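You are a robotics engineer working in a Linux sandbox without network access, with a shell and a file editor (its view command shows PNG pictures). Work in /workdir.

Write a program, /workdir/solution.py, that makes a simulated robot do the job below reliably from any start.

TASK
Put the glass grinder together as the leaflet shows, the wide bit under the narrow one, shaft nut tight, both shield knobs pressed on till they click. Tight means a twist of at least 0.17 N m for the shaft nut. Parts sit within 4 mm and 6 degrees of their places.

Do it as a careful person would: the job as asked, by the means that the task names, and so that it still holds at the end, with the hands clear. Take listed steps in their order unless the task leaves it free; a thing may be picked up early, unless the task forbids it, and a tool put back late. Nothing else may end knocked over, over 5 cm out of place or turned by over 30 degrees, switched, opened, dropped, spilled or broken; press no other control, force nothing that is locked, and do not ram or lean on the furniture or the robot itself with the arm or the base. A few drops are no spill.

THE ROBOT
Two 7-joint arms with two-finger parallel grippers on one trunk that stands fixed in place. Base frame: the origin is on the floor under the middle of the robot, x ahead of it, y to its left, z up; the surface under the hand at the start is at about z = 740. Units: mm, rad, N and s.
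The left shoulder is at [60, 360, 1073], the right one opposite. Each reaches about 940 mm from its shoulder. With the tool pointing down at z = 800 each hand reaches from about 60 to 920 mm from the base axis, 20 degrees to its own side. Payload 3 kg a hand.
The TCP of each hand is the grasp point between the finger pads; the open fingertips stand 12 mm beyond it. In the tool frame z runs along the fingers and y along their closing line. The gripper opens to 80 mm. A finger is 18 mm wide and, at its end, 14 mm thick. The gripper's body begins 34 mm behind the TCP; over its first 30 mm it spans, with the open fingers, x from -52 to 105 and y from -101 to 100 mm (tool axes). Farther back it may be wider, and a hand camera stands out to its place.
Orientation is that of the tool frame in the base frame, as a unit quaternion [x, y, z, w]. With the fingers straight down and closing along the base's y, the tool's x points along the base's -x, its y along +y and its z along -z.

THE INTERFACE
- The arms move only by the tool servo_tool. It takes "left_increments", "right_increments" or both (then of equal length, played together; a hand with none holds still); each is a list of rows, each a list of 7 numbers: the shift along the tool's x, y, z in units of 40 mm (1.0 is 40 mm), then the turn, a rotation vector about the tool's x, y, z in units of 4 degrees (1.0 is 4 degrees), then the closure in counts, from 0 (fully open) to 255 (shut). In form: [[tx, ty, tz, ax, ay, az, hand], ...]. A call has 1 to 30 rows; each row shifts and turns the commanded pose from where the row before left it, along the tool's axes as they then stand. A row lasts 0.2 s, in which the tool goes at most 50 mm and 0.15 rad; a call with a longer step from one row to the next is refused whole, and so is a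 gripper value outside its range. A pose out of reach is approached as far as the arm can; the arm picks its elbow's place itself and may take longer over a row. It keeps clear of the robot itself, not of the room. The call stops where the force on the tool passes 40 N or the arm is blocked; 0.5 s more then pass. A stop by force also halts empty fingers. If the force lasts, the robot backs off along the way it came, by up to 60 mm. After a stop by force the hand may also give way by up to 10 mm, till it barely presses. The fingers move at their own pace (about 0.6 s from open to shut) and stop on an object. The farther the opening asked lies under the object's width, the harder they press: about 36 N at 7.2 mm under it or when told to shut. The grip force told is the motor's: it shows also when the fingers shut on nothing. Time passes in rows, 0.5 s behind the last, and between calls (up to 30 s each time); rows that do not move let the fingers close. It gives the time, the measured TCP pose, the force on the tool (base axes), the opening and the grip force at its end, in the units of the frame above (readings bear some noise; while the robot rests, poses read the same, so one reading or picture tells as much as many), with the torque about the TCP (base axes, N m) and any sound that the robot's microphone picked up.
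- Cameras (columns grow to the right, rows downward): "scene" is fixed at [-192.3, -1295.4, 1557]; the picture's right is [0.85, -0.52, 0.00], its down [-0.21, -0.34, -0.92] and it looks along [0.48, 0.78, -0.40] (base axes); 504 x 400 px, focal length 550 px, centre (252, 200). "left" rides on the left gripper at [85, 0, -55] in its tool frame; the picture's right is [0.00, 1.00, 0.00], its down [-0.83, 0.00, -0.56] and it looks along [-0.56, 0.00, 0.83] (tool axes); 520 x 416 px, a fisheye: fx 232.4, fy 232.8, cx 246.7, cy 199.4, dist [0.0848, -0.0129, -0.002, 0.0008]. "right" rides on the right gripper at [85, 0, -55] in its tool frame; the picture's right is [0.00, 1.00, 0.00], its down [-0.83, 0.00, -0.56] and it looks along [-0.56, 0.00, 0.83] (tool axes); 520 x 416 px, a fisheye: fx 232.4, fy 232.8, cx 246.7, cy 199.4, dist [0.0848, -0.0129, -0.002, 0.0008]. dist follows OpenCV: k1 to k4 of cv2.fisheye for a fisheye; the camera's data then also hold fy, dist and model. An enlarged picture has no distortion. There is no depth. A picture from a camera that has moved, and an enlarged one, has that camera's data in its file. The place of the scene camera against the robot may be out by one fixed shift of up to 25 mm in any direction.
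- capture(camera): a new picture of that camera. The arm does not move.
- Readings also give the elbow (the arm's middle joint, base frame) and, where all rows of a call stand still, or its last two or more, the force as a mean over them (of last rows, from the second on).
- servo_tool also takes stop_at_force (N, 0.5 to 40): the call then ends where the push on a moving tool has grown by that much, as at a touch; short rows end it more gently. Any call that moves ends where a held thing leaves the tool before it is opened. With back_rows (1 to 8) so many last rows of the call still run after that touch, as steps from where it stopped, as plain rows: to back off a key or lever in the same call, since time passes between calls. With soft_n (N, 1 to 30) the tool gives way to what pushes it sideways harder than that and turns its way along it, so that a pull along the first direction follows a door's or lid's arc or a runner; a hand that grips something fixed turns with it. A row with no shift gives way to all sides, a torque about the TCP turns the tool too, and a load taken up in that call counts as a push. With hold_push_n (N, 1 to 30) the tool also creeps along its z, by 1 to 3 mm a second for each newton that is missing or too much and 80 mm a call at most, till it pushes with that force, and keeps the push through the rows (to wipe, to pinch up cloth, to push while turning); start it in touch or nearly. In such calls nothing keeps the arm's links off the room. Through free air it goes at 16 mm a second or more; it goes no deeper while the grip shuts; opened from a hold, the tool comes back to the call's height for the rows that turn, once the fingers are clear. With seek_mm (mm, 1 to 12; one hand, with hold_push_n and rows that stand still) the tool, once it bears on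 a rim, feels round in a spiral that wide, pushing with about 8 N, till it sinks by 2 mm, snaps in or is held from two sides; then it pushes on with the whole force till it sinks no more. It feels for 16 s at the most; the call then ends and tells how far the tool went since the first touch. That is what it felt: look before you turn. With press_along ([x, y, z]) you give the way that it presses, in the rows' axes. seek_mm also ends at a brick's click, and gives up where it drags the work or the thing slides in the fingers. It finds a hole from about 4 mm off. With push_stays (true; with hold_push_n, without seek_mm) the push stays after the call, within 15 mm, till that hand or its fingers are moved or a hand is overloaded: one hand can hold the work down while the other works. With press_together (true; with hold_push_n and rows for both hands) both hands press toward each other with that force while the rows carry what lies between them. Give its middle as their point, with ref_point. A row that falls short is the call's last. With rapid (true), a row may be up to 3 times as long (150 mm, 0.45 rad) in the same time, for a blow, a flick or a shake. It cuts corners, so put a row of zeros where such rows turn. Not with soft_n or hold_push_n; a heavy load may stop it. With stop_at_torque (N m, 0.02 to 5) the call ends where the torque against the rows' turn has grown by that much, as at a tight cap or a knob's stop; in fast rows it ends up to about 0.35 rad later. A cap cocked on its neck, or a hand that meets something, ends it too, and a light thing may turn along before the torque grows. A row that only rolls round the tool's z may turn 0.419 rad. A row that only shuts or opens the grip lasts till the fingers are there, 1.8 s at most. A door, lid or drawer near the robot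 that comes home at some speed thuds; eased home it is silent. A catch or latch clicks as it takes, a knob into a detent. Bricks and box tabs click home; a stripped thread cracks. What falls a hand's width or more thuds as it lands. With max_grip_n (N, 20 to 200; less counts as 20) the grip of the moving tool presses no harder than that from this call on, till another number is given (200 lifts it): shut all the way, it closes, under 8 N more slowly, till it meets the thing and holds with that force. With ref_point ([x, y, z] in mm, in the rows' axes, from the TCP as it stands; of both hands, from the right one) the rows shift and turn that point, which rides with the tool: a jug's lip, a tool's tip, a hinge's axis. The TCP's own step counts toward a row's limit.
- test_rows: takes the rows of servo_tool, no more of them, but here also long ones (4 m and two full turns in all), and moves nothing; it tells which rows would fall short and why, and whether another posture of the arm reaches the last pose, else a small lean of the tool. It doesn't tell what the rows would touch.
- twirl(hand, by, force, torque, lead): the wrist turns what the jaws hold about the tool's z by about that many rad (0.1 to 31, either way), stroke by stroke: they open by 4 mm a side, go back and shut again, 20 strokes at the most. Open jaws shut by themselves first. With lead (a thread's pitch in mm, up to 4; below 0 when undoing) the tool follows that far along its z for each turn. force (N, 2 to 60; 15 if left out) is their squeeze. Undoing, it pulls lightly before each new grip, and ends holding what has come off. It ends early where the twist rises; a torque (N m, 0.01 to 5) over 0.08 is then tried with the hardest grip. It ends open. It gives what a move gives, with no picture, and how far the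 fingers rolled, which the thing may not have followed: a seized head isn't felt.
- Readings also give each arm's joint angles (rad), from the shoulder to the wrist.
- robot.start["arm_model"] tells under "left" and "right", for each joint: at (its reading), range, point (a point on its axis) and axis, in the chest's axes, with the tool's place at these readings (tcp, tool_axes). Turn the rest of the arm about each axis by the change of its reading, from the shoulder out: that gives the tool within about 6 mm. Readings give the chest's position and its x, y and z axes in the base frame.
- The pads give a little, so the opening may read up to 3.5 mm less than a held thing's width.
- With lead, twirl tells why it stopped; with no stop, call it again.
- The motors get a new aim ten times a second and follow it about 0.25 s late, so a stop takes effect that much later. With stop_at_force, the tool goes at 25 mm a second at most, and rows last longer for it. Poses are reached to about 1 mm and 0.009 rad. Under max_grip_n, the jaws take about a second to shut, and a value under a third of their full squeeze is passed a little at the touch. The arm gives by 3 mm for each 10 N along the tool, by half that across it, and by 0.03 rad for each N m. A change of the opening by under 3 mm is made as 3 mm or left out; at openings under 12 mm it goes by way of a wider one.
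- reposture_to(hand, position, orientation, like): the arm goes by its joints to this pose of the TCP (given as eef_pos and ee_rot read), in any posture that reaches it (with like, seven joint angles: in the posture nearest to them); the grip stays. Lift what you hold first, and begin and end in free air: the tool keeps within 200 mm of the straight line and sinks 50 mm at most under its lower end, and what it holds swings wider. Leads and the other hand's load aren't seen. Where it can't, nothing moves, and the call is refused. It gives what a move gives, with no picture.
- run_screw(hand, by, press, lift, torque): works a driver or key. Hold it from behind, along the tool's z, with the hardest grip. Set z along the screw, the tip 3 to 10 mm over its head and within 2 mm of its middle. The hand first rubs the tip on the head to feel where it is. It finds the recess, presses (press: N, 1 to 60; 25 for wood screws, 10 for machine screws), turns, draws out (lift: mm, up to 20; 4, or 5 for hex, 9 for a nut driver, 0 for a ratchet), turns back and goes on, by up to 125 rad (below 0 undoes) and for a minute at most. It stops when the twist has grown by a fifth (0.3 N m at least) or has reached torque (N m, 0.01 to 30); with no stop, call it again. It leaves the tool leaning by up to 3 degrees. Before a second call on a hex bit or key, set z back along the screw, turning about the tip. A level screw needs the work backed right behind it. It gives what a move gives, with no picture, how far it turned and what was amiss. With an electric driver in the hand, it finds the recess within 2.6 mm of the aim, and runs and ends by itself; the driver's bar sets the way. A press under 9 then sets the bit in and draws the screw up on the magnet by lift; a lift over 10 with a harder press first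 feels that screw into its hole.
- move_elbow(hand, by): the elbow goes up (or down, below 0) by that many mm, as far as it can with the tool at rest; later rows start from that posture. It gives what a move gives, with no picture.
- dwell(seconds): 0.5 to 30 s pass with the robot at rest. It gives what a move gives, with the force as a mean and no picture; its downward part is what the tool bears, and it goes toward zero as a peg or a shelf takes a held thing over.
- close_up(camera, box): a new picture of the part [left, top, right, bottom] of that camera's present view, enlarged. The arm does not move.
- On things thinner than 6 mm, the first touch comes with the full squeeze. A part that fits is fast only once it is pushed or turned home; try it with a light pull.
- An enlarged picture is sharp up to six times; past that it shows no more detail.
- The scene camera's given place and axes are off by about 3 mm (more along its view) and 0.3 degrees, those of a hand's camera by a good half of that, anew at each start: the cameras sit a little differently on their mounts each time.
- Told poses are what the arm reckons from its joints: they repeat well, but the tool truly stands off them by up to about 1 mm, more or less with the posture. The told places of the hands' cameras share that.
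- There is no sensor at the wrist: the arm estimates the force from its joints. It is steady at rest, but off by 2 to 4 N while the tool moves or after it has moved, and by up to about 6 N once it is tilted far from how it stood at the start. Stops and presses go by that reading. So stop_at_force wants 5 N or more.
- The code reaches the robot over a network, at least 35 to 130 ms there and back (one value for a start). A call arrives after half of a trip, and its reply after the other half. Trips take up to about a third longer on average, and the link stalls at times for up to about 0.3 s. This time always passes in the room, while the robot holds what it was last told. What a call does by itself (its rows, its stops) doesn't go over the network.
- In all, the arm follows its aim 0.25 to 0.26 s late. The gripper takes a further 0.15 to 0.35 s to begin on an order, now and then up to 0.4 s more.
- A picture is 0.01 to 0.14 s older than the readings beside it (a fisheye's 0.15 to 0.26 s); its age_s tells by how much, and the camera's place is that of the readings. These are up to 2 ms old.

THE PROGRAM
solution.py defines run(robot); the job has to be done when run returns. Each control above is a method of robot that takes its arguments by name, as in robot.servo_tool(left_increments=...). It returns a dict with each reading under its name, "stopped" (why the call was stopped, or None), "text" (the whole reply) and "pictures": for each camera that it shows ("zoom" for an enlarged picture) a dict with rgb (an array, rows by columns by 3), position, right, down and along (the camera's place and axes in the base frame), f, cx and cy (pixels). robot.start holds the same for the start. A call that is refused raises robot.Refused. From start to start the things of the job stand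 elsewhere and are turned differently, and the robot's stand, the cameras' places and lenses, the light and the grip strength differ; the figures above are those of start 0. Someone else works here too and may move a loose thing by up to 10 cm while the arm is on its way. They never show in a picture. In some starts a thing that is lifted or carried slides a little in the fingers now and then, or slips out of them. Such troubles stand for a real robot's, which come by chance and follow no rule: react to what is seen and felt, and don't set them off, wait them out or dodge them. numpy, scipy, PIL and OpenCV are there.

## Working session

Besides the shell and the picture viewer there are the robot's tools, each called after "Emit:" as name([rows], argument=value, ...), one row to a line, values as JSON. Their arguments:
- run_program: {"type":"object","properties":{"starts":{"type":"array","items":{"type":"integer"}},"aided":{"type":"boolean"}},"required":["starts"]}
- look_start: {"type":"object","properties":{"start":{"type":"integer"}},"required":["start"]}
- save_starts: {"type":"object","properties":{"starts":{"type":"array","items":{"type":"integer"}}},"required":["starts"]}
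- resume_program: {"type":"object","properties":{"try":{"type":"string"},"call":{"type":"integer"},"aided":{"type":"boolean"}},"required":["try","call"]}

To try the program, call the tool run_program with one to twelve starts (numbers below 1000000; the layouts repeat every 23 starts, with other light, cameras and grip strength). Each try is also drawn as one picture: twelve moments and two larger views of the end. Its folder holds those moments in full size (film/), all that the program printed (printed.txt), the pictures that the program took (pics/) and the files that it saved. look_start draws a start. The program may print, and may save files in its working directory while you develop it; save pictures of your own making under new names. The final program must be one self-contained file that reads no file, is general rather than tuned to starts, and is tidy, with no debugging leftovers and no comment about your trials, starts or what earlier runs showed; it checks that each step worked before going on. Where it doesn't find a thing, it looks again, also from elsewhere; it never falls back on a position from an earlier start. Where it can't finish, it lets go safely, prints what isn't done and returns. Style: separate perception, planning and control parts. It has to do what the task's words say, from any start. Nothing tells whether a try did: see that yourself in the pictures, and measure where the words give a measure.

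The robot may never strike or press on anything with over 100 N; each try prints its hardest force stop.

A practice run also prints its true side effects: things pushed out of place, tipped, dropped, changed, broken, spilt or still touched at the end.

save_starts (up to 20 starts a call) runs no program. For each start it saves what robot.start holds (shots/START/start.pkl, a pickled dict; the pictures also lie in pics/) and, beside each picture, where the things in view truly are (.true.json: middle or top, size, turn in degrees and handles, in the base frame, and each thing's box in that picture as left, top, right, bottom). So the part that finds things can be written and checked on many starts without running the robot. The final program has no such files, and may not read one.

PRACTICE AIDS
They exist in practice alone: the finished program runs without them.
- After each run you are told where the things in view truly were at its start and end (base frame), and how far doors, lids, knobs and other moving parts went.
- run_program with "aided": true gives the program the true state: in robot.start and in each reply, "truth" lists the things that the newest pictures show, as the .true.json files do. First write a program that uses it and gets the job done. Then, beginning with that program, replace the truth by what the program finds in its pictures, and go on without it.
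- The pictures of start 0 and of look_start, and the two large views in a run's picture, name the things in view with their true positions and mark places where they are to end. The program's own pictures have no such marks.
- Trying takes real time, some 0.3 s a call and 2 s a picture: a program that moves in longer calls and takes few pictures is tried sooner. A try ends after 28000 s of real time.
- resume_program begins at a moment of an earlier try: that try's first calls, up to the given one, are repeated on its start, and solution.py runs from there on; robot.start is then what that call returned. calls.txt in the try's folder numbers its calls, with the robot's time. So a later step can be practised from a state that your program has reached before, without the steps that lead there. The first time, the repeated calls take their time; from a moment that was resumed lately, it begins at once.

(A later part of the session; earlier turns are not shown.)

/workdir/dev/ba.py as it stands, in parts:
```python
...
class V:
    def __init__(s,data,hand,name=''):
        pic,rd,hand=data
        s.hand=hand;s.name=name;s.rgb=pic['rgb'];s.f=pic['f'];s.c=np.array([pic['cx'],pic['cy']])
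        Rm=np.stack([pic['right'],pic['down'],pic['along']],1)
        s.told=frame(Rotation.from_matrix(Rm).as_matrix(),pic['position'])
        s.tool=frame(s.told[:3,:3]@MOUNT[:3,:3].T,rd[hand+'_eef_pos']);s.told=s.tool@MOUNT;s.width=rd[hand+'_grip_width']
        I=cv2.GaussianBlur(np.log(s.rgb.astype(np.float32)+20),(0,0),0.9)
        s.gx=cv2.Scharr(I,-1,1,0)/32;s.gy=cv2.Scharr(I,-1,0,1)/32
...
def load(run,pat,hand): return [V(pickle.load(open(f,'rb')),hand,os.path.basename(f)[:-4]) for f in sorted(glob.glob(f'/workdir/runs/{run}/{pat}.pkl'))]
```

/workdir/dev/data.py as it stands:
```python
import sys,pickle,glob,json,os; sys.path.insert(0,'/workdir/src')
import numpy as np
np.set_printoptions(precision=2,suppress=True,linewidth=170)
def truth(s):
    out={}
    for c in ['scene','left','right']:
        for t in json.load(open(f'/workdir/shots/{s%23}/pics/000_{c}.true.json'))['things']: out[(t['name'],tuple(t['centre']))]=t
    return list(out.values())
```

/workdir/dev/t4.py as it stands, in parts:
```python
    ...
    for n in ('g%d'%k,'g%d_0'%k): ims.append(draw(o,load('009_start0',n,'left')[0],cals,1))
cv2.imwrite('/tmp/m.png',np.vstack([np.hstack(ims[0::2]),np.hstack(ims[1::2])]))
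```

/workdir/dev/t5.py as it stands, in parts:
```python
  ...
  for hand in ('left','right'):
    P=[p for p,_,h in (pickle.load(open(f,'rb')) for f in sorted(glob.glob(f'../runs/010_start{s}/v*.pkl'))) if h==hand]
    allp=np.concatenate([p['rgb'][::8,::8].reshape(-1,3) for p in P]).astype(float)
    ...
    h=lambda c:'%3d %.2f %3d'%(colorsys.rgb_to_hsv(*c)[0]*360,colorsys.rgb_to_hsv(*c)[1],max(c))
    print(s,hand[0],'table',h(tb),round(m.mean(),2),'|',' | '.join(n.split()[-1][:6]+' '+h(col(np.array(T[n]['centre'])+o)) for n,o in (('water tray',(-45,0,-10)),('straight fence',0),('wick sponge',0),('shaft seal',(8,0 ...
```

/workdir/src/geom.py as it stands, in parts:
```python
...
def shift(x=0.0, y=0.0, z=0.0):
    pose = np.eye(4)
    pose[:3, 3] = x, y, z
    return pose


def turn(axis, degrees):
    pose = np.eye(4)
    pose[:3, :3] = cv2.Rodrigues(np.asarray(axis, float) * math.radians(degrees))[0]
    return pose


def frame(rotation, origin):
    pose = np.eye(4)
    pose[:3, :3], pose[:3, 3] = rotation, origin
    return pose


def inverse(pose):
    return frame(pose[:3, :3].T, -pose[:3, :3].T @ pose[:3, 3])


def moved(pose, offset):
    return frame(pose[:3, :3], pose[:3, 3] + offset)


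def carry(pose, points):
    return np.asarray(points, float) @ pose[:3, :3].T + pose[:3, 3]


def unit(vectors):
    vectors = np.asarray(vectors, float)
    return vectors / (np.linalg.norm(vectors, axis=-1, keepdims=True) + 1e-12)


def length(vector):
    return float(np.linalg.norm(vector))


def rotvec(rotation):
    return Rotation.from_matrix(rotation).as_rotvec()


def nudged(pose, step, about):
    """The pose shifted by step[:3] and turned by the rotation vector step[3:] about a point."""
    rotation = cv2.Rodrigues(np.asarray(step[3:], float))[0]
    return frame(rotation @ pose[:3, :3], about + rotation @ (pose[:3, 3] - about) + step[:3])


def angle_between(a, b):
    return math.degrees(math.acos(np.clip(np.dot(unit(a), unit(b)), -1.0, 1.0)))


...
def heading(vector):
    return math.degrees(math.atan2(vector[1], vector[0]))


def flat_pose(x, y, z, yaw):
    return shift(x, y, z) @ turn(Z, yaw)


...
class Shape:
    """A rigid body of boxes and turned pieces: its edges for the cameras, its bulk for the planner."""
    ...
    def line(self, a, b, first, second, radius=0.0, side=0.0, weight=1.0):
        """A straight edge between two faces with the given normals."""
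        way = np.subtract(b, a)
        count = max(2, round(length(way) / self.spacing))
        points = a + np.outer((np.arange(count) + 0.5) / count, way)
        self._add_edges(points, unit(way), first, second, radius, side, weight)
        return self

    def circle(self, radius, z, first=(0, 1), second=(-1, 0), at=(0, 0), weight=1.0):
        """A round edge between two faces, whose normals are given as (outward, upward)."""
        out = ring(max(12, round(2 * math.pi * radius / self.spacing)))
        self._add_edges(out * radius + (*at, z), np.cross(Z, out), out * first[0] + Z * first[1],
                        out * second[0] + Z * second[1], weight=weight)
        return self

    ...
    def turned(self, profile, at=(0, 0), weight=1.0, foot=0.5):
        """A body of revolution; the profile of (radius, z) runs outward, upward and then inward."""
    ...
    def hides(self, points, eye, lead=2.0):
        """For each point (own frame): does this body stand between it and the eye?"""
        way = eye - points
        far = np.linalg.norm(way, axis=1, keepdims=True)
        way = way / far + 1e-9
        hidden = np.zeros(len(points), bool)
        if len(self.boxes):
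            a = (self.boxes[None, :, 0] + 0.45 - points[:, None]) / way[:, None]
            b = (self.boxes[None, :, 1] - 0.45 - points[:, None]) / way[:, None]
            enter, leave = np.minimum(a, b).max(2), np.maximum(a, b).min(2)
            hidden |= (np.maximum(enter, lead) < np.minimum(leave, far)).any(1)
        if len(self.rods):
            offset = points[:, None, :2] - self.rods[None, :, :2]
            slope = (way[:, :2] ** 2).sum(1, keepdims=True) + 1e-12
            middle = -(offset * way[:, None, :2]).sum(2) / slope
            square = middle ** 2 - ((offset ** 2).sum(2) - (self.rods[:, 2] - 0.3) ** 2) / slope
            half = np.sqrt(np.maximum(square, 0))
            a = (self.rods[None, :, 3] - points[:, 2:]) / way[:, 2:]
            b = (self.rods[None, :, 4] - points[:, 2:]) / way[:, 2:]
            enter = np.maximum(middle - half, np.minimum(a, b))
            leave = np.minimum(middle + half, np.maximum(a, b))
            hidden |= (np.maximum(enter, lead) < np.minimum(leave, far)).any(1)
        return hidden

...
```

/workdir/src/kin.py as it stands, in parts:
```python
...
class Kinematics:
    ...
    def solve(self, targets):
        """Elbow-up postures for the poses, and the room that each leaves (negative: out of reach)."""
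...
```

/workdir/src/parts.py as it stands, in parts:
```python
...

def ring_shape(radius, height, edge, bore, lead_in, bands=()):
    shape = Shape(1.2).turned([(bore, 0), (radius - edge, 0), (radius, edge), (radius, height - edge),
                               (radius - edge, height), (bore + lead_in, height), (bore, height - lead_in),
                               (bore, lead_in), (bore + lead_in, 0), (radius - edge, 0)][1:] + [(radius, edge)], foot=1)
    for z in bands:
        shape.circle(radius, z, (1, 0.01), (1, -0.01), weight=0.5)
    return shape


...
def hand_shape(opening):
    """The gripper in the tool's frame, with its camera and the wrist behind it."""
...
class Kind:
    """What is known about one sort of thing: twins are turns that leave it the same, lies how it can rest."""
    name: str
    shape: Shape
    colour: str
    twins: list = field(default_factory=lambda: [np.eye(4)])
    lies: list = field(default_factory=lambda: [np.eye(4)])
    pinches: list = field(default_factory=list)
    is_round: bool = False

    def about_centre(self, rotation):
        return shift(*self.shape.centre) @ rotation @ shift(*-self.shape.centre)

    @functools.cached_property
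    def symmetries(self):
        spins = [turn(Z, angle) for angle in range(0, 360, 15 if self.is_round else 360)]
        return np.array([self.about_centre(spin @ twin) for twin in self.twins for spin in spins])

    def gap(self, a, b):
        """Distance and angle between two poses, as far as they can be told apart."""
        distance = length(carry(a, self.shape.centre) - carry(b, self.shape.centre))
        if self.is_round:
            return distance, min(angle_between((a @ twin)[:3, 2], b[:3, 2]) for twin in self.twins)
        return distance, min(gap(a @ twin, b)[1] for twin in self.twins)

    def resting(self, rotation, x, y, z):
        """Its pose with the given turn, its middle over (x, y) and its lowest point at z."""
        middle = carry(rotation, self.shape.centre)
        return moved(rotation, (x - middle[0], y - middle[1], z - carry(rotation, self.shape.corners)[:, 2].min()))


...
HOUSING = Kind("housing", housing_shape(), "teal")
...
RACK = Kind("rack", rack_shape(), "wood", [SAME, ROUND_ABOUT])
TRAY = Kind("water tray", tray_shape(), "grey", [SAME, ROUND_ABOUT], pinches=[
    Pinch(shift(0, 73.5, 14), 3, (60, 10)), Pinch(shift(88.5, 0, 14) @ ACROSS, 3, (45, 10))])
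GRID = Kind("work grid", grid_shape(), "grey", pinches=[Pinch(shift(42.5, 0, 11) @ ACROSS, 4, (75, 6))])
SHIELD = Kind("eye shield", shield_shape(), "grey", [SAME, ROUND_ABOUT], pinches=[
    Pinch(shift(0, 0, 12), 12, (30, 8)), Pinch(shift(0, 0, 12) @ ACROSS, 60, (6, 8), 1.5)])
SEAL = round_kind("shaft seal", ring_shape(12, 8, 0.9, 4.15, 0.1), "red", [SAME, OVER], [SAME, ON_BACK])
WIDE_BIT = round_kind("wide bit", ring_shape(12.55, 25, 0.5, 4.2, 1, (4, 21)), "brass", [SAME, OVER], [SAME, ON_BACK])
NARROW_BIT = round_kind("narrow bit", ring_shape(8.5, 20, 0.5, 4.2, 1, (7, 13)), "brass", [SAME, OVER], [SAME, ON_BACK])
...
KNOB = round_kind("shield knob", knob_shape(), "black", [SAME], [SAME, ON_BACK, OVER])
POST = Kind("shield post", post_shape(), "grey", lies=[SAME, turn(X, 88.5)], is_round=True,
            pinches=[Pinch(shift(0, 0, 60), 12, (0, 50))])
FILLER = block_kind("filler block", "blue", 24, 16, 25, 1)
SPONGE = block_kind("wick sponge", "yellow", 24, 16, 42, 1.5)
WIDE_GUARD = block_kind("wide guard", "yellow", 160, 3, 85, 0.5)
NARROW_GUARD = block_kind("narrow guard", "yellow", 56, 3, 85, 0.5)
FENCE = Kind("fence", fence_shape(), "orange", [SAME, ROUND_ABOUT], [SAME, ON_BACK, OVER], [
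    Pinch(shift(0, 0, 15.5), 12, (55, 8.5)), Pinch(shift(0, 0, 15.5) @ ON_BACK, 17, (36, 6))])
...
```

```bash
cd /workdir/dev; cat > t6.py <<'E'
from data import *
from parts import *
K={'shaft seal':SEAL,'wide grinding bit':WIDE_BIT,'narrow grinding bit':NARROW_BIT,'wick sponge':SPONGE,'filler block':FILLER,'straight fence':FENCE,'wide splash guard':WIDE_GUARD,'work grid':GRID,'eye shield':SHIELD,'water tray':TRAY}
col={'shaft seal':(0,0,255),'wide grinding bit':(0,140,140),'narrow grinding bit':(0,140,140),'wick sponge':(0,255,255),'straight fence':(0,128,255),'wide splash guard':(0,255,0),'work grid':(255,128,128),'eye shield':(255,0,255),'table':(60,60,120),'board':(255,255,255)}
S={}
for s in range(12):
  T=truth(s)
  posts=[t for t in T if t['name']=='shield post']
  for hand in ('left','right'):
    P=[p for p,_,h in (pickle.load(open(f,'rb')) for f in sorted(glob.glob(f'../runs/010_start{s}/v*.pkl'))) if h==hand]
    allp=np.concatenate([p['rgb'][::8,::8].reshape(-1,3) for p in P]).astype(float)
    hsv=cv2.cvtColor((allp/255).astype('f4')[None],cv2.COLOR_RGB2HSV)[0]
    m=(hsv[:,0]<26)&(hsv[:,1]>.3)&(hsv[:,1]<.7)
    tb=np.median(allp[m]/allp[m][:,:1],0);gain=np.array([1,.685,.54])/tb;gain/=gain.max()
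    for p in P:
        im=cv2.cvtColor((p['rgb']*gain/255).astype('f4'),cv2.COLOR_RGB2HSV)
        def add(n,pts,er=1):
            Q=(pts-p['position'])@np.stack([p['right'],p['down'],p['along']],1);uv=(Q[:,:2]/Q[:,2:]*p['f']+(p['cx'],p['cy'])).astype('i4')
            if Q[:,2].min()<50 or uv.min()<0 or uv.max()>519 or uv[:,1].max()>440: return
            k=np.zeros((520,520),'u1');cv2.fillConvexPoly(k,cv2.convexHull(uv),1);k=cv2.erode(k,np.ones((2*er+3,)*2,'u1'))
            x=im[k>0]
            if len(x):S.setdefault(n,[]).append(x[np.random.randint(0,len(x),25)])
        for t in T:
            if t['name'] in col and t['tilt']<3:
                k=K[t['name']];pose=flat_pose(*t['centre'],t['yaw'])@shift(*-k.shape.centre)
                pts=k.shape.corners
                if k is GRID: pts=np.array([[-20,-60,5],[-20,60,5],[30,60,5],[30,-60,5]])
                if k is SHIELD: pts=np.array([[50,-30,5],[50,30,5],[100,30,5],[100,-30,5]])
                if k is WIDE_GUARD and hand=='left':continue
                add(t['name'],carry(pose,pts))
        c=np.mean([t['centre'] for t in posts],0);c[2]=754
        for dy in(-30,50,120):add('board',c+np.array([[-130,dy,0],[-130,dy+40,0],[-10,dy,0],[-10,dy+40,0]]))
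        x=im[:440][(im[:440,:,0]<24)&(im[:440,:,1]>.25)];S.setdefault('table',[]).append(x[np.random.randint(0,len(x),100)])
out=np.zeros((750,1500,3),'u1')
for n in ['table','board']+[k for k in col if k not in('table','board')]:
    x=np.concatenate(S[n]);h=(x[:,0]+10)%360
    for a,b in zip(h*10,(1-x[:,1])*740):
        if a<745: out[int(b):int(b)+2,int(a):int(a)+2]=col[n]
    for a,b in zip(x[:,2]*740+755,(1-x[:,1])*740): out[int(b):int(b)+2,int(a):int(a)+2]=col[n]
for k in range(8): cv2.putText(out,str(k*10-10),(k*100,745),0,.5,(255,255,255));cv2.line(out,(k*100,0),(k*100,750),(70,70,70))
for k in range(11): cv2.putText(out,'%.1f'%(1-k/10),(0,k*74+10),0,.5,(255,255,255));cv2.line(out,(0,k*74),(1500,k*74),(70,70,70));cv2.line(out,(755+k*74,0),(755+k*74,750),(70,70,70))
cv2.imwrite('/tmp/m.png',out)
E
python3 t6.py
```

```text
(no output)
```

View /tmp/m.png

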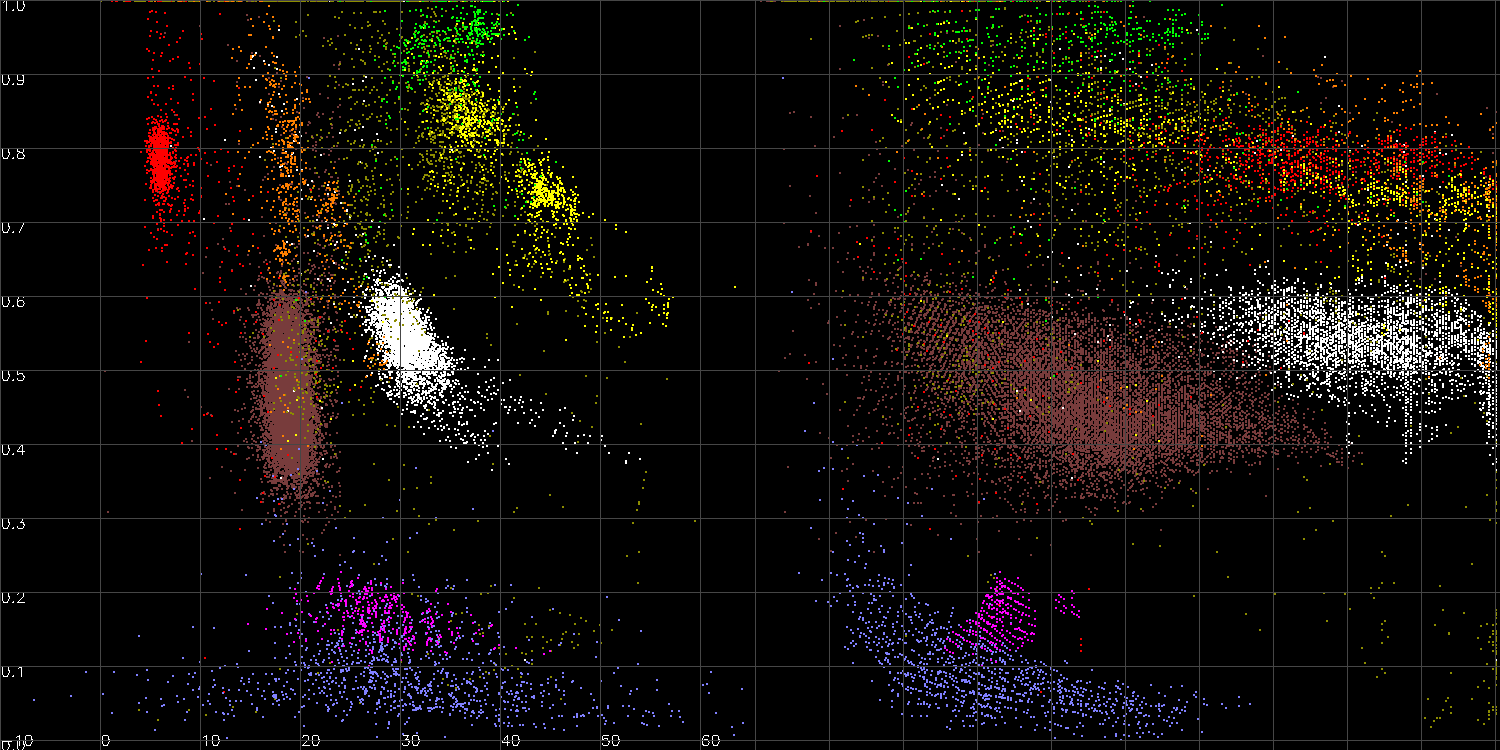

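```bash
cd /workdir/src; cat > vision.py <<'E'
from parts import *

# ======================================================================
# PERCEPTION: pictures, and fitting known shapes to them
# ======================================================================

NOMINAL_MOUNT = shift(85, 0, -55) @ turn(Y, -34.25) @ turn(Z, 90)
TABLE_TINT = np.array([1.0, 0.685, 0.54])
# Ranges of hue (degrees) and saturation after white balance.
COLOURS = {"table": (13, 25, 0.29, 0.64), "red": (-20, 11.5, 0.6, 2), "orange": (11.5, 27, 0.63, 2),
           "yellow": (29, 65, 0.65, 2), "brass": (22, 58, 0.64, 2), "wood": (24.5, 48, 0.36, 0.8),
           "blue": (202, 255, 0.3, 2), "teal": (140, 202, 0.25, 2), "grey": (-99, 400, -1, 0.28)}


def ramp(values, middle, width):
    return np.clip((values - middle) / width + 0.5, 0, 1)


def sample(image, pixels):
    """An image's values at an array of (column, row) points."""
    flat = pixels.reshape(len(pixels), -1, 2).astype(np.float32)
    return cv2.remap(image, flat, None, cv2.INTER_LINEAR).reshape(pixels.shape[:-1] + image.shape[2:])


class Camera:
    """A hand's camera: its lens, its place on the tool and its white balance."""

    def __init__(self, picture):
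        self.matrix = np.array([[picture["f"], 0, picture["cx"]], [0, picture["fy"], picture["cy"]], [0, 0, 1]])
        self.distortion = np.array(picture["dist"], float)
        self.size = np.array(picture["rgb"].shape[1::-1])
        self.mount = NOMINAL_MOUNT.copy()
        self.gain = np.ones(3, np.float32)

    def box(self, tool, centre, radius):
        """The part of the fisheye picture that shows a ball."""
        point = carry(inverse(tool @ self.mount), centre)
        point[2] = max(point[2], 1.0)
        middle = cv2.fisheye.distortPoints((point[:2] / point[2])[None, None], self.matrix, self.distortion)[0, 0]
        half = np.clip(self.matrix[0, 0] * math.atan2(radius, length(point)), 44, 150)
        middle = np.clip(middle, half, self.size - half)
        return [int(value) for value in (*(middle - half), *(middle + half))]

    def balance(self, views):
        """Sets the white balance by the table top."""
        pixels = np.vstack([view.rgb[::8, ::8].reshape(-1, 3) for view in views]).astype(np.float32)
        hue, saturation, _ = cv2.cvtColor(pixels[None], cv2.COLOR_RGB2HSV)[0].T
        table = pixels[(hue < 26) & (saturation > 0.3) & (saturation < 0.7)]
        gain = TABLE_TINT / np.median(table / table[:, :1], axis=0)
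        self.gain = (gain / gain.max()).astype(np.float32)


class View:
    """An enlarged picture, with the pose and the opening of the hand that took it."""

    def __init__(self, picture, position, opening, camera):
        axes = Rotation.from_matrix(np.stack([picture["right"], picture["down"], picture["along"]], 1)).as_matrix()
        self.tool = frame(axes @ NOMINAL_MOUNT[:3, :3].T, position)
        self.hand = (hand_shape(round(opening)), self.tool)
        self.camera, self.rgb = camera, picture["rgb"]
        self.focal, self.middle = picture["f"], np.array([picture["cx"], picture["cy"]]) - 0.5
        self.size = np.array(self.rgb.shape[1::-1])
        self._masks = {}

    @property
    def pose(self):
        return self.tool @ self.camera.mount

    @property
    def eye(self):
        return self.pose[:3, 3]

    def project(self, points):
        local = carry(inverse(self.pose), points)
        return local[..., :2] / np.maximum(local[..., 2:], 1.0) * self.focal + self.middle

    def shows(self, pixels, border=4):
        return ((pixels > border) & (pixels < self.size - 1 - border)).all(-1)

    def scale(self, point):
        """Pixels to the millimetre at a point."""
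        return self.focal / max(carry(inverse(self.pose), point)[2], 1.0)

    @functools.cached_property
    def slopes(self):
        """Gradients of the three log channels along the columns and along the rows."""
        image = cv2.GaussianBlur(np.log(self.rgb.astype(np.float32) + 20), (0, 0), 0.9)
        return cv2.Scharr(image, -1, 1, 0) / 32, cv2.Scharr(image, -1, 0, 1) / 32

    def mask(self, colour):
        """How much each pixel has the named colour, from 0 to 1."""
        if colour not in self._masks:
            image = cv2.GaussianBlur(self.rgb.astype(np.float32), (0, 0), 0.7) * self.camera.gain / 255
            hue, saturation, value = cv2.split(cv2.cvtColor(image, cv2.COLOR_RGB2HSV))
            if colour == "black":
                value = value / (np.median(value[::4, ::4]) + 0.02)
                mask = np.maximum(ramp(-value, -0.3, 0.15), ramp(-value, -0.8, 0.3) * ramp(-saturation, -0.3, 0.1))
            else:
                low, high, pale, deep = COLOURS[colour]
                hue = (hue + 40) % 360 - 40
                mask = (ramp(hue, low, 3) * ramp(-hue, -high, 3) * ramp(saturation, pale, 0.08)
                        * ramp(-saturation, -deep, 0.08) * ramp(value, 0.07, 0.06))
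            self._masks[colour] = mask.astype(np.float32)
        return self._masks[colour]

    def in_the_way(self, blockers, centre, radius):
        """Those of the bodies, and the hand itself, that may hide a ball."""
        way, found = self.eye - centre, [self.hand]
        for shape, pose in blockers:
            offset = carry(pose, shape.centre) - centre
            if length(offset - way * np.clip(offset @ way / (way @ way), 0, 1)) < shape.radius + radius:
                found.append((shape, pose))
        return found

    def unhidden(self, points, blockers):
        free = self.shows(self.project(points))
        for shape, pose in blockers:
            own = inverse(pose)
            free[free] = ~shape.hides(carry(own, points[free]), carry(own, self.eye), 1.0)
        return free

    def outline(self, shape, pose, blockers, most):
        """A body's edges as seen here: points, outward ways, weights, which are contours; and the share in sight."""
        points, outward, weights, contour = shape.outline(carry(inverse(pose), self.eye), most)
        points, outward = carry(pose, points), outward @ pose[:3, :3].T
        free = self.unhidden(points, blockers)
        return points[free], outward[free], weights[free], contour[free], weights[free].sum() / (weights.sum() + 1e-9)

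    def normals(self, points, outward):
        """Where edges lie in the picture, and their outward normals there."""
        pixels = self.project(points)
        along = self.project(points + 0.01 * unit(np.cross(outward, self.eye - points))) - pixels
        normals = unit(np.stack([-along[:, 1], along[:, 0]], 1))
        sense = ((self.project(points + 0.01 * outward) - pixels) * normals).sum(1)
        return pixels, normals * np.where(sense < 0, -1, 1)[:, None]

    def nearest_edges(self, pixels, normals, reach):
        """For each pixel: how far along its normal the likeliest edge lies, and that edge's strength."""
        steps = np.arange(-reach - 1, reach + 2, dtype=float)
        tangents = np.stack([-normals[:, 1], normals[:, 0]], 1)
        probes = pixels[:, None] + steps[:, None] * normals[:, None]
        columns, rows = (sum(sample(slope, probes + side * tangents[:, None]) for side in (-2, 0, 2)) / 3
                         for slope in self.slopes)
        across = np.linalg.norm(columns * normals[:, None, :1] + rows * normals[:, None, 1:], axis=2)
        along = np.linalg.norm(columns * tangents[:, None, :1] + rows * tangents[:, None, 1:], axis=2)
        inner = across[:, 1:-1]
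        peaks = (inner >= across[:, :-2]) & (inner > across[:, 2:]) & (inner > 2 * along[:, 1:-1]) & (inner > 0.015)
        merit = peaks * np.sqrt(inner) * np.exp(-0.5 * (steps[1:-1] / (0.6 * reach)) ** 2)
        index, best = np.arange(len(pixels)), merit.argmax(1)
        before, peak, after = (across[index, best + k] for k in range(3))
        offsets = steps[best + 1] + np.clip(0.5 * (before - after) / (before - 2 * peak + after - 1e-9), -0.5, 0.5)
        return offsets, peak * (merit[index, best] > 0)

    def responses(self, colour, spread):
        """Maps for a coarse search, shrunk to suit spread (pixels): edges in 8 ways, the colour's slope, the factor."""
        factor = min(1.0, 1.5 / spread)
        image = cv2.resize(np.log(self.rgb.astype(np.float32) + 20), None, fx=factor, fy=factor,
                           interpolation=cv2.INTER_AREA)
        image = cv2.GaussianBlur(image, (0, 0), 0.7)
        columns, rows = cv2.Scharr(image, -1, 1, 0) / 32, cv2.Scharr(image, -1, 0, 1) / 32
        energy = [np.linalg.norm(columns * math.cos(k * math.pi / 8) + rows * math.sin(k * math.pi / 8), axis=2)
                  for k in range(8)]
        edges = [np.maximum(energy[k] - 1.5 * energy[(k + 4) % 8], 0) for k in range(8)]
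        blur = max(0.6, 0.6 * spread * factor)
        edges = np.array([cv2.GaussianBlur(edge / (edge + 0.06), (0, 0), blur) for edge in edges])
        mask = cv2.resize(self.mask(colour), None, fx=factor, fy=factor, interpolation=cv2.INTER_AREA)
        mask = cv2.GaussianBlur(mask, (0, 0), 1.3 * blur) * 3.3 * blur
        return edges, np.stack([cv2.Scharr(mask, -1, 1, 0), cv2.Scharr(mask, -1, 0, 1)], 2) / 32, factor


def edge_terms(shape, pose, view, blockers, reach):
    """What one picture says about a body: edge points, their shift per mm, their misses (mm) and weights."""
    points, outward, weights, _, _ = view.outline(shape, pose, blockers, 500)
    if len(points) < 4:
        return np.zeros((0, 3)), np.zeros((0, 3)), np.zeros(0), np.zeros(0)
    scale = view.scale(points.mean(0))
    pixels, normals = view.normals(points, outward)
    span = max(2, round(reach * scale))
    offsets, strength = view.nearest_edges(pixels, normals, span)
    pull = np.stack([((view.project(points + 0.01 * axis) - pixels) * normals).sum(1) for axis in np.eye(3)], 1)
    # The samples of one picture share their errors, so together they count for a few only.
    worth = min(1.0, (8 + shape.radius / 4) / weights.sum()) / (0.1 + 0.25 / scale) ** 2
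    weights = worth * weights * strength / (strength + 0.04) / (1 + (offsets / (0.35 * span)) ** 2)
    return points, pull / 0.01 / scale, offsets / scale, weights


def belief(shifts, turns, axes=np.eye(3)):
    """The information matrix of a pose that is known to so many mm and degrees along the given axes."""
    basis = np.kron(np.eye(2), axes)
    return basis @ np.diag(1 / np.array([*shifts, *np.radians(turns)]) ** 2) @ basis.T


FREE = belief((15, 15, 15), (20, 20, 20))
LEVEL = belief((15, 15, 0.7), (0.1, 0.1, 20))


def deviation(pose, reference, centre):
    return np.hstack([carry(pose, centre) - carry(reference, centre), rotvec(pose[:3, :3] @ reference[:3, :3].T)])


def fit(shape, start, views, blockers, trust, reaches):
    """Moves a body from a first guess till its edges meet those in the pictures; reaches are in mm."""
    pose = start
    in_way = [view.in_the_way(blockers, carry(pose, shape.centre), shape.radius) for view in views]
    for reach in reaches:
        centre = carry(pose, shape.centre)
        normal, right = trust.copy(), -trust @ deviation(pose, start, shape.centre)
        for view, hiding in zip(views, in_way):
            points, pull, misses, weights = edge_terms(shape, pose, view, hiding, reach)
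            rows = np.hstack([pull, np.cross(points - centre, pull)])
            normal += rows.T @ (rows * weights[:, None])
            right += rows.T @ (weights * misses)
        pose = nudged(pose, np.linalg.solve(normal, right), centre)
    return pose


def calibrate(camera, things, views):
    """Finds the camera's true place on the tool from things seen all round, and their poses with it."""
    starts = [thing.pose for thing in things]
    mount_trust = belief((2, 2, 2), (0.25, 0.25, 0.25))
    for reach in (5, 4, 3, 3, 2, 2, 1.5, 1.5, 1, 1, 0.7, 0.7):
        size = 6 + 6 * len(things)
        normal, right = np.zeros((size, size)), np.zeros(size)
        normal[:6, :6], right[:6] = mount_trust, -mount_trust @ deviation(camera.mount, NOMINAL_MOUNT, np.zeros(3))
        for k, (thing, start) in enumerate(zip(things, starts)):
            own, shape = slice(6 + 6 * k, 12 + 6 * k), thing.kind.shape
            normal[own, own], right[own] = LEVEL, -LEVEL @ deviation(thing.pose, start, shape.centre)
            others = [(other.kind.shape, other.pose) for other in things if other is not thing]
            for view in views:
                hiding = view.in_the_way(others, thing.centre, shape.radius)
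                points, pull, misses, weights = edge_terms(shape, thing.pose, view, hiding, reach)
                rows, axes = np.zeros((len(points), size)), view.tool[:3, :3]
                rows[:, :6] = -np.hstack([pull @ axes, np.cross(points - view.eye, pull) @ axes])
                rows[:, own] = np.hstack([pull, np.cross(points - thing.centre, pull)])
                normal += rows.T @ (rows * weights[:, None])
                right += rows.T @ (weights * misses)
        step = np.linalg.solve(normal, right).reshape(-1, 6)
        camera.mount = nudged(camera.mount, step[0], camera.mount[:3, 3])
        for thing, own in zip(things, step[1:]):
            thing.pose = nudged(thing.pose, own, thing.centre)


def agreement(kind, pose, views, blockers):
    """How well the pictures bear out a pose, from 0 to 1, by its edges and its colour."""
    met, coloured, seen, inside = 0.0, 0.0, 0.0, 0.0
    centre = carry(pose, kind.shape.centre)
    for view in views:
        hiding = view.in_the_way(blockers, centre, kind.shape.radius)
        points, outward, weights, contour, share = view.outline(kind.shape, pose, hiding, 500)
        if len(points) < 4:
            continue
        scale = view.scale(centre)
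        pixels, normals = view.normals(points, outward)
        slack = 0.6 + 0.25 * scale
        offsets, strength = view.nearest_edges(pixels, normals, max(2, round(2 * slack)))
        weights = weights * share / weights.sum()
        met += weights @ (ramp(strength, 0.025, 0.03) * np.exp(-0.5 * (offsets / slack) ** 2))
        coloured += (weights * contour) @ sample(view.mask(kind.colour), pixels - normals * (0.8 * scale + 1))
        seen, inside = seen + share, inside + weights @ contour
    return met / max(seen, 0.35 * len(views)) * (0.35 + 0.65 * min(1.0, coloured / (inside + 1e-9) / kind.coloured))


def scan(kind, poses, offsets, views, blockers, step):
    """A coarse score for each of the poses at each of the offsets."""
    scores, seen = np.zeros((len(poses), len(offsets))), np.zeros((len(poses), 1))
    centre = carry(poses[0], kind.shape.centre)
    for view in views:
        edges, slope, factor = view.responses(kind.colour, step * view.scale(centre))
        hiding = view.in_the_way(blockers, centre, kind.shape.radius)
        own = inverse(view.pose)
        moves = (offsets @ own[:3, :3].T).astype(np.float32)
        for k, pose in enumerate(poses):
            points, outward, weights, contour, share = view.outline(kind.shape, pose, hiding, 70 + kind.shape.radius)
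            if len(points) < 4:
                continue
            normals = view.normals(points, outward)[1]
            ways = np.round(np.arctan2(normals[:, 1], normals[:, 0]) * 8 / math.pi).astype(int) % 8
            local = carry(own, points).astype(np.float32) + moves[:, None]
            pixels = (local[..., :2] / local[..., 2:] * view.focal + view.middle + 0.5) * factor
            column, row = np.clip(pixels, 0, np.array(edges.shape[:0:-1]) - 1).astype(int).transpose(2, 0, 1)
            fall = np.clip(-(slope[row, column] * normals).sum(2), -0.3, 1.0)
            scores[k] += share * (edges[ways, row, column] + 0.7 * fall * contour) @ weights / weights.sum()
            seen[k] += share
    return scores / np.maximum(seen, 0.35 * len(views))


def patch(radius, step, *axes):
    """Offsets that fill a disc or a ball spanned by the axes."""
    ticks = np.arange(-math.ceil(radius / step), math.ceil(radius / step) + 1) * step
    grid = np.array(list(itertools.product(ticks, repeat=len(axes))))
    return grid[np.linalg.norm(grid, axis=1) <= radius + step / 2] @ np.array(axes)


def search(kind, poses, offsets, views, blockers, step, trust, tries):
    """The best of the poses and offsets, fitted to the pictures, and its agreement."""
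    scores = scan(kind, poses, offsets, views, blockers, step)
    tried, best = [], (0.0, poses[0])
    for flat_index in np.argsort(-scores, axis=None)[:400]:
        k, j = divmod(flat_index, len(offsets))
        guess = moved(poses[k], offsets[j])
        apart = [kind.gap(guess, other) for other in tried]
        if any(distance < 2.2 * step and math.radians(angle) * kind.shape.radius < 3 * step for distance, angle in apart):
            continue
        tried.append(guess)
        reaches = np.geomspace(1.5 * step, 0.7, 7)
        pose = fit(kind.shape, guess, views, blockers, trust, reaches)
        best = max(best, (agreement(kind, pose, views, blockers), pose), key=lambda found: found[0])
        if len(tried) == tries:
            break
    return best[1], best[0]


def lying_turns(kind, step):
    """The turns in which a thing can rest on a level top, so close that its rim moves by about a step."""
    count = 4 * math.ceil(2 * math.pi * kind.shape.radius / (2 * step) / 4)
    turns = []
    for lie in kind.lies:
        kept = []
        for yaw in np.arange(count) * 360 / count:
            pose = turn(Z, yaw) @ lie
            if not kept or kind.gap(pose, kept[0])[1] > 1.0:
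                kept.append(pose)
            else:
                break
        turns += kept
    return turns
E
python3 - <<'E'
s=open('/workdir/src/parts.py').read()
s=s.replace("    is_round: bool = False\n","    is_round: bool = False\n    coloured: float = 0.6\n")
s=s.replace('''def ring_shape(radius, height, edge, bore, lead_in, bands=()):
    shape = Shape(1.2).turned([(bore, 0), (radius - edge, 0), (radius, edge), (radius, height - edge),
                               (radius - edge, height), (bore + lead_in, height), (bore, height - lead_in),
                               (bore, lead_in), (bore + lead_in, 0), (radius - edge, 0)][1:] + [(radius, edge)], foot=1)
''','''def ring_shape(radius, height, edge, bore, lead_in, bands=()):
    shape = Shape(1.2).turned([(bore, 0), (radius - edge, 0), (radius, edge), (radius, height - edge),
                               (radius - edge, height), (bore, height)], foot=1)
    for z, up in ((0, -1), (height, 1)):
        shape.circle(bore + lead_in, z, (0, up), (-1, 0), weight=0.7).circle(bore, z - up * lead_in, (0, up), (-1, 0))
''')
open('/workdir/src/parts.py','w').write(s)
E
cd ../dev; cat >> data.py <<'E'
from vision import *
def cams(run):
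    c=pickle.load(open(f'/workdir/runs/{run}/cams.pkl','rb')) if os.path.exists(f'/workdir/runs/{run}/cams.pkl') else pickle.load(open('/workdir/shots/0/start.pkl','rb'))['pictures']
    return {h:Camera(dict(c[h],rgb=np.zeros((416,520,3)))) for h in ('left','right')}
def views(run,pat,C):
    out=[]
    for f in sorted(glob.glob(f'/workdir/runs/{run}/{pat}.pkl')):
        p,rd,h=pickle.load(open(f,'rb'))[:3];v=View(p,rd[h+'_eef_pos'],rd[h+'_grip_width'],C[h]);v.name=os.path.basename(f)[:-4];v.side=h;out.append(v)
    return out
def overlay(v,things,scale=1,blockers=(),gamma=.75):
    im=cv2.resize((255*(v.rgb[:,:,::-1]/255.)**gamma).astype(np.uint8),None,fx=scale,fy=scale,interpolation=cv2.INTER_CUBIC)
    for shape,pose in things:
        P,o,w,c,sh=v.outline(shape,pose,[v.hand,*blockers],700)
        for (a,b),ww in zip((v.project(P)+0.5)*scale,w): cv2.circle(im,(int(a),int(b)),1 if scale>1.2 else 0,(0,255,0) if ww>.3 else (255,128,0),-1)
    return np.ascontiguousarray(im[::-1,::-1])
def montage(ims,cols,size=None,out='/tmp/m.png'):
    if size: ims=[cv2.resize(i,(size,size),interpolation=cv2.INTER_AREA) for i in ims]
    ims=list(ims)
    while len(ims)%cols: ims.append(ims[0]*0)
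    cv2.imwrite(out,np.vstack([np.hstack(ims[i:i+cols]) for i in range(0,len(ims),cols)]))
KINDS={'grinder housing':HOUSING,'shaft seal':SEAL,'wide grinding bit':WIDE_BIT,'narrow grinding bit':NARROW_BIT,'wick sponge':SPONGE,'filler block':FILLER,'straight fence':FENCE,'wide splash guard':WIDE_GUARD,'narrow splash guard':NARROW_GUARD,'work grid':GRID,'eye shield':SHIELD,'water tray':TRAY,'shield post':POST}
E
cat > t7.py <<'E'
from data import *
import time
print(NOMINAL_MOUNT)
for s in range(0,12,2):
    run=f'010_start{s}';C=cams(run);V=views(run,'v*',C)
    for h in C: C[h].balance([v for v in V if v.side==h])
    for t in truth(s):
        k=KINDS[t['name']]
        if k in(POST,WIDE_GUARD,NARROW_GUARD): continue
        t0=time.time();c=np.array(t['centre']);step=1.5+k.shape.radius/40
        vs=sorted([v for v in V if v.unhidden(c[None],[v.hand])[0] and v.shows(v.project(c),25)],key=lambda v:length(v.eye-c))[:3]
        poses=[k.resting(r,c[0]+4,c[1]-5,z) for r in lying_turns(k,step) for z in ((740,754) if k.shape.radius<60 else (740,))]
        p,q=search(k,poses,patch(5*step,step,X,Y),vs,[],step,belief((15,15,2),(3,3,20)),4)
        print(s,k.name,len(poses),len(vs),carry(p,k.shape.centre)-c,round(heading(p[:3,0])),t['yaw'],round(angle_between(p[:3,2],Z)),t['tilt'],'q %.2f t %.1f'%(q,time.time()-t0))
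E
python3 t7.py
```

```text
[[  0.    -0.83  -0.56  85.  ]
 [  1.     0.     0.     0.  ]
 [  0.    -0.56   0.83 -55.  ]
 [  0.     0.     0.     1.  ]]/workdir/src/vision.py:284: RuntimeWarning: invalid value encountered in divide
  return scores / np.maximum(seen, 0.35 * len(views))
Traceback (most recent call last):
  File "/workdir/dev/t7.py", line 13, in <module>
    p,q=search(k,poses,patch(5*step,step,X,Y),vs,[],step,belief((15,15,2),(3,3,20)),4)
        ~~~~~~^^^^^^^^^^^^^^^^^^^^^^^^^^^^^^^^^^^^^^^^^^^^^^^^^^^^^^^^^^^^^^^^^^^^^^^^
  File "/workdir/src/vision.py", line 307, in search
    best = max(best, (agreement(kind, pose, views, blockers), pose), key=lambda found: found[0])
                      ~~~~~~~~~^^^^^^^^^^^^^^^^^^^^^^^^^^^^^
  File "/workdir/src/vision.py", line 260, in agreement
    return met / max(seen, 0.35 * len(views)) * (0.35 + 0.65 * min(1.0, coloured / (inside + 1e-9) / kind.coloured))
           ~~~~^~~~~~~~~~~~~~~~~~~~~~~~~~~~~~
ZeroDivisionError: float division by zero
```

```bash
cd /workdir/dev; python3 - <<'E'
s=open('/workdir/src/geom.py').read()
s=s.replace('''        way = way / far + 1e-9
''','''        way, far = way / far + 1e-9, far - 28
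''').replace('does this body stand between it and the eye?"""','does this body stand between it and the eye, the eye\'s own case left aside?"""')
open('/workdir/src/geom.py','w').write(s)
E
python3 t7.py
```

```text
[[  0.    -0.83  -0.56  85.  ]
 [  1.     0.     0.     0.  ]
 [  0.    -0.56   0.83 -55.  ]
 [  0.     0.     0.     1.  ]]
0 housing 96 3 [ 3.37  1.92 -0.68] -1 -1.0 0 0 q 0.61 t 1.0
0 water tray 42 3 [5.   2.01 1.61] 42 41.0 1 0 q 0.61 t 0.7
0 work grid 76 3 [4.96 2.13 3.29] 8 8.0 1 0 q 0.85 t 0.7
0 work grid 76 3 [4.41 1.89 4.84] -29 -29.0 0 0 q 0.80 t 0.7
0 shaft seal 30 2 [ 5.    1.79 -0.27] -18 -33.0 2 0 q 0.73 t 0.2
0 wide bit 38 3 [2.15 1.1  0.65] 14 155.0 1 0 q 0.82 t 0.4
0 narrow bit 30 3 [2.35 1.12 0.75] 9 91.0 1 0 q 0.64 t 0.3
0 wick sponge 120 3 [2.54 0.91 0.41] 19 -162.0 1 0 q 0.57 t 0.6
0 filler block 96 3 [2.25 0.18 0.31] -40 79.0 89 90 q 0.88 t 0.6
0 fence 256 3 [3.15 0.19 2.27] 18 -161.0 9 10 q 0.54 t 1.1
0 eye shield 44 2 [4.01 1.58 3.52] 3 -177.0 1 0 q 0.83 t 0.3
2 housing 96 3 [ 2.67  0.27 -1.23] -91 -91.0 1 0 q 0.49 t 1.0
2 water tray 42 2 [2.55 2.37 0.11] 154 -26.0 3 0 q 0.48 t 0.5
2 work grid 76 3 [0.63 0.8  4.03] 6 6.0 1 0 q 0.79 t 0.7
2 work grid 76 3 [0.22 1.43 5.15] 120 120.0 1 0 q 0.77 t 0.7
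2 shaft seal 30 3 [2.21 1.68 0.31] -3 -42.0 2 0 q 0.72 t 0.3
2 wide bit 38 3 [1.78 1.13 1.21] -44 160.0 1 0 q 0.59 t 0.4
2 narrow bit 30 3 [2.78 2.39 2.39] 2 4.0 91 90 q 0.30 t 0.3
2 wick sponge 120 3 [-1.28  3.3  -0.35] 61 61.0 1 0 q 0.85 t 0.6
2 filler block 96 3 [-1.66  3.63  1.77] 143 -36.0 1 0 q 0.87 t 0.5
2 fence 256 3 [-1.21  4.73 -0.4 ] -1 179.0 5 0 q 0.76 t 1.1
2 eye shield 44 1 [0.36 0.21 2.65] 151 -29.0 1 0 q 0.83 t 0.2
4 housing 96 3 [ 2.83 -0.29 -1.36] -94 -94.0 2 0 q 0.44 t 1.0
4 water tray 42 3 [-0.36 -0.82 -1.42] 95 95.0 0 0 q 0.66 t 0.7
4 work grid 76 3 [0.17 0.11 0.63] 15 15.0 1 0 q 0.86 t 0.6
4 work grid 76 3 [-1.23  0.   -0.41] 22 22.0 1 0 q 0.84 t 0.7
4 shaft seal 30 3 [ 2.74  2.34 -1.36] 1 -35.0 2 0 q 0.66 t 0.3
4 wide bit 38 3 [0.33 2.35 2.38] -6 -8.0 2 0 q 0.59 t 0.4
4 narrow bit 30 3 [ 2.23  2.76 -1.54] 6 -158.0 1 0 q 0.68 t 0.3
4 wick sponge 120 3 [ 1.08  0.96 -0.59] 142 -41.0 2 0 q 0.56 t 0.6
4 filler block 96 3 [ 2.34  3.28 -1.38] 132 131.0 0 0 q 0.79 t 0.5
4 fence 256 3 [ 2.98  2.56 -3.49] 3 3.0 4 0 q 0.76 t 1.1
4 eye shield 44 2 [ 0.03 -0.2  -2.78] 152 -28.0 0 0 q 0.87 t 0.3
6 housing 96 3 [ 0.77  1.51 -0.53] -172 -172.0 1 0 q 0.59 t 1.0
6 water tray 42 3 [-0.54  1.5  -0.01] 107 -73.0 0 0 q 0.67 t 0.7
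6 work grid 76 3 [-0.59  1.08  1.58] -16 -16.0 0 0 q 0.82 t 0.6
6 work grid 76 3 [-1.48  1.44  2.62] -67 -67.0 0 0 q 0.82 t 0.7
6 shaft seal 30 3 [0.47 1.53 2.47] 10 -125.0 4 0 q 0.75 t 0.3
6 wide bit 38 3 [1.12 1.71 0.68] 26 -123.0 1 0 q 0.66 t 0.4
6 narrow bit 30 3 [2.14 1.37 0.44] 9 -85.0 1 0 q 0.64 t 0.3
6 wick sponge 120 3 [1.58 2.14 1.  ] 156 -24.0 1 0 q 0.83 t 0.6
6 filler block 96 3 [1.54 1.63 1.49] -173 9.0 1 0 q 0.73 t 0.6
6 fence 256 3 [-2.91 -1.13  0.73] 115 116.0 0 90 q 0.63 t 1.0
6 eye shield 44 2 [-1.05  1.94 -0.9 ] 169 169.0 0 0 q 0.86 t 0.3
8 housing 96 3 [-1.13  0.45 -1.53] -90 -90.0 0 0 q 0.51 t 1.1
8 water tray 42 3 [ 0.28 -0.17  1.4 ] 16 -164.0 0 0 q 0.62 t 0.8
8 work grid 76 3 [0.51 0.23 2.88] 7 7.0 1 0 q 0.84 t 0.7
8 work grid 76 3 [ 0.73 -0.22  4.38] -63 -63.0 1 0 q 0.82 t 0.6
8 shaft seal 30 3 [-1.6   0.13 -1.71] 4 -55.0 2 180 q 0.61 t 0.3
8 wide bit 38 3 [-2.02 -0.51 -1.38] -15 15.0 4 0 q 0.47 t 0.4
8 narrow bit 30 3 [-0.75  0.23 -1.85] -11 151.0 1 0 q 0.73 t 0.3
8 wick sponge 120 3 [-1.51 -0.39 -1.17] -145 -175.0 90 90 q 0.82 t 0.6
8 filler block 96 3 [-0.8   0.08 -1.62] 31 31.0 89 90 q 0.77 t 0.6
8 fence 256 3 [-2.01 -0.26  0.34] 156 155.0 5 0 q 0.60 t 1.0
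8 eye shield 44 2 [ 0.61 -0.47  2.39] -1 -1.0 0 0 q 0.90 t 0.3
10 housing 96 3 [ 1.6   0.28 -2.69] -176 -176.0 1 0 q 0.50 t 1.1
10 water tray 42 3 [ 0.64 -0.42  1.07] 3 -177.0 0 0 q 0.67 t 0.8
10 work grid 76 3 [-0.09 -0.94  2.75] 10 10.0 0 0 q 0.87 t 0.7
10 work grid 76 3 [ 0.02 -1.    2.82] -149 -149.0 1 0 q 0.84 t 0.7
10 shaft seal 30 3 [ 2.81  0.47 -1.49] -13 -162.0 1 0 q 0.81 t 0.3
10 wide bit 38 3 [ 2.83  1.35 -1.58] 8 8.0 90 90 q 0.46 t 0.4
10 narrow bit 30 3 [ 2.64  0.85 -1.41] -8 -44.0 0 0 q 0.70 t 0.3
10 wick sponge 120 3 [ 2.49  1.09 -1.29] 10 -171.0 0 0 q 0.77 t 0.6
10 filler block 96 3 [0.42 0.03 1.33] 92 -6.0 90 0 q 0.67 t 0.6
10 fence 256 3 [ 3.82 -0.04 -2.22] 48 48.0 8 0 q 0.69 t 1.1
10 eye shield 44 2 [ 0.97 -0.16  0.29] 128 128.0 0 0 q 0.92 t 0.3
```

```bash
cd /workdir/dev; cat > t8.py <<'E'
from data import *
ims=[]
for s,y0 in ((0,168),(4,168),(6,190)):
    run=f'010_start{s}';C=cams(run);V=views(run,'v*',C)
    for h in C: C[h].balance([v for v in V if v.side==h])
    best=[]
    for W,H in itertools.product((400,410,420,430),(280,290,297,305,315)):
        k=Kind('l',Shape(5).box((0,3),(-W/2,W/2),(0,H),foot=1),'grey')
        vs=[V[i] for i in (3,6,7,8,1)]
        p=shift(850,y0,740)@turn(Y,25)
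        p=fit(k.shape,p,vs,[],belief((20,20,1),(.3,5,2)),[25,20,20,15,10,8,6,4,3,2,2])
        best.append((agreement(k,p,vs,[]),W,H,p,k))
    best.sort(key=lambda b:-b[0])
    for q,W,H,p,k in best[:3]: print(s,round(q,2),W,H,p[:3,3],angle_between(p[:3,2],Z),heading(p[:3,1]))
    q,W,H,p,k=best[0]
    ims+=[overlay(v,[(k.shape,p)]) for v in (V[3],V[7],V[11])]
montage(ims,3)
E
python3 t8.py
```

```text
0 0.54 410 290 [844.4  173.57 751.6 ] 28.73422104040149 86.70737395650241
0 0.54 410 305 [844.41 173.57 751.58] 28.72157032301896 86.71041990793972
0 0.54 410 297 [844.42 173.57 751.57] 28.71810773629048 86.70961206195784
4 0.53 420 280 [842.93 164.1  758.86] 30.886100223978392 88.9150355053813
4 0.52 420 290 [842.91 164.12 758.88] 30.90631702487624 88.91029415850734
4 0.52 420 297 [842.92 164.13 758.89] 30.90089663919062 88.90446864823465
6 0.79 420 290 [842.83 181.61 745.53] 29.189640987884985 90.37842223429494
6 0.79 420 297 [842.84 181.61 745.52] 29.170130649549332 90.37905962418374
6 0.79 420 280 [842.83 181.61 745.53] 29.196379800328653 90.37612094736586
```

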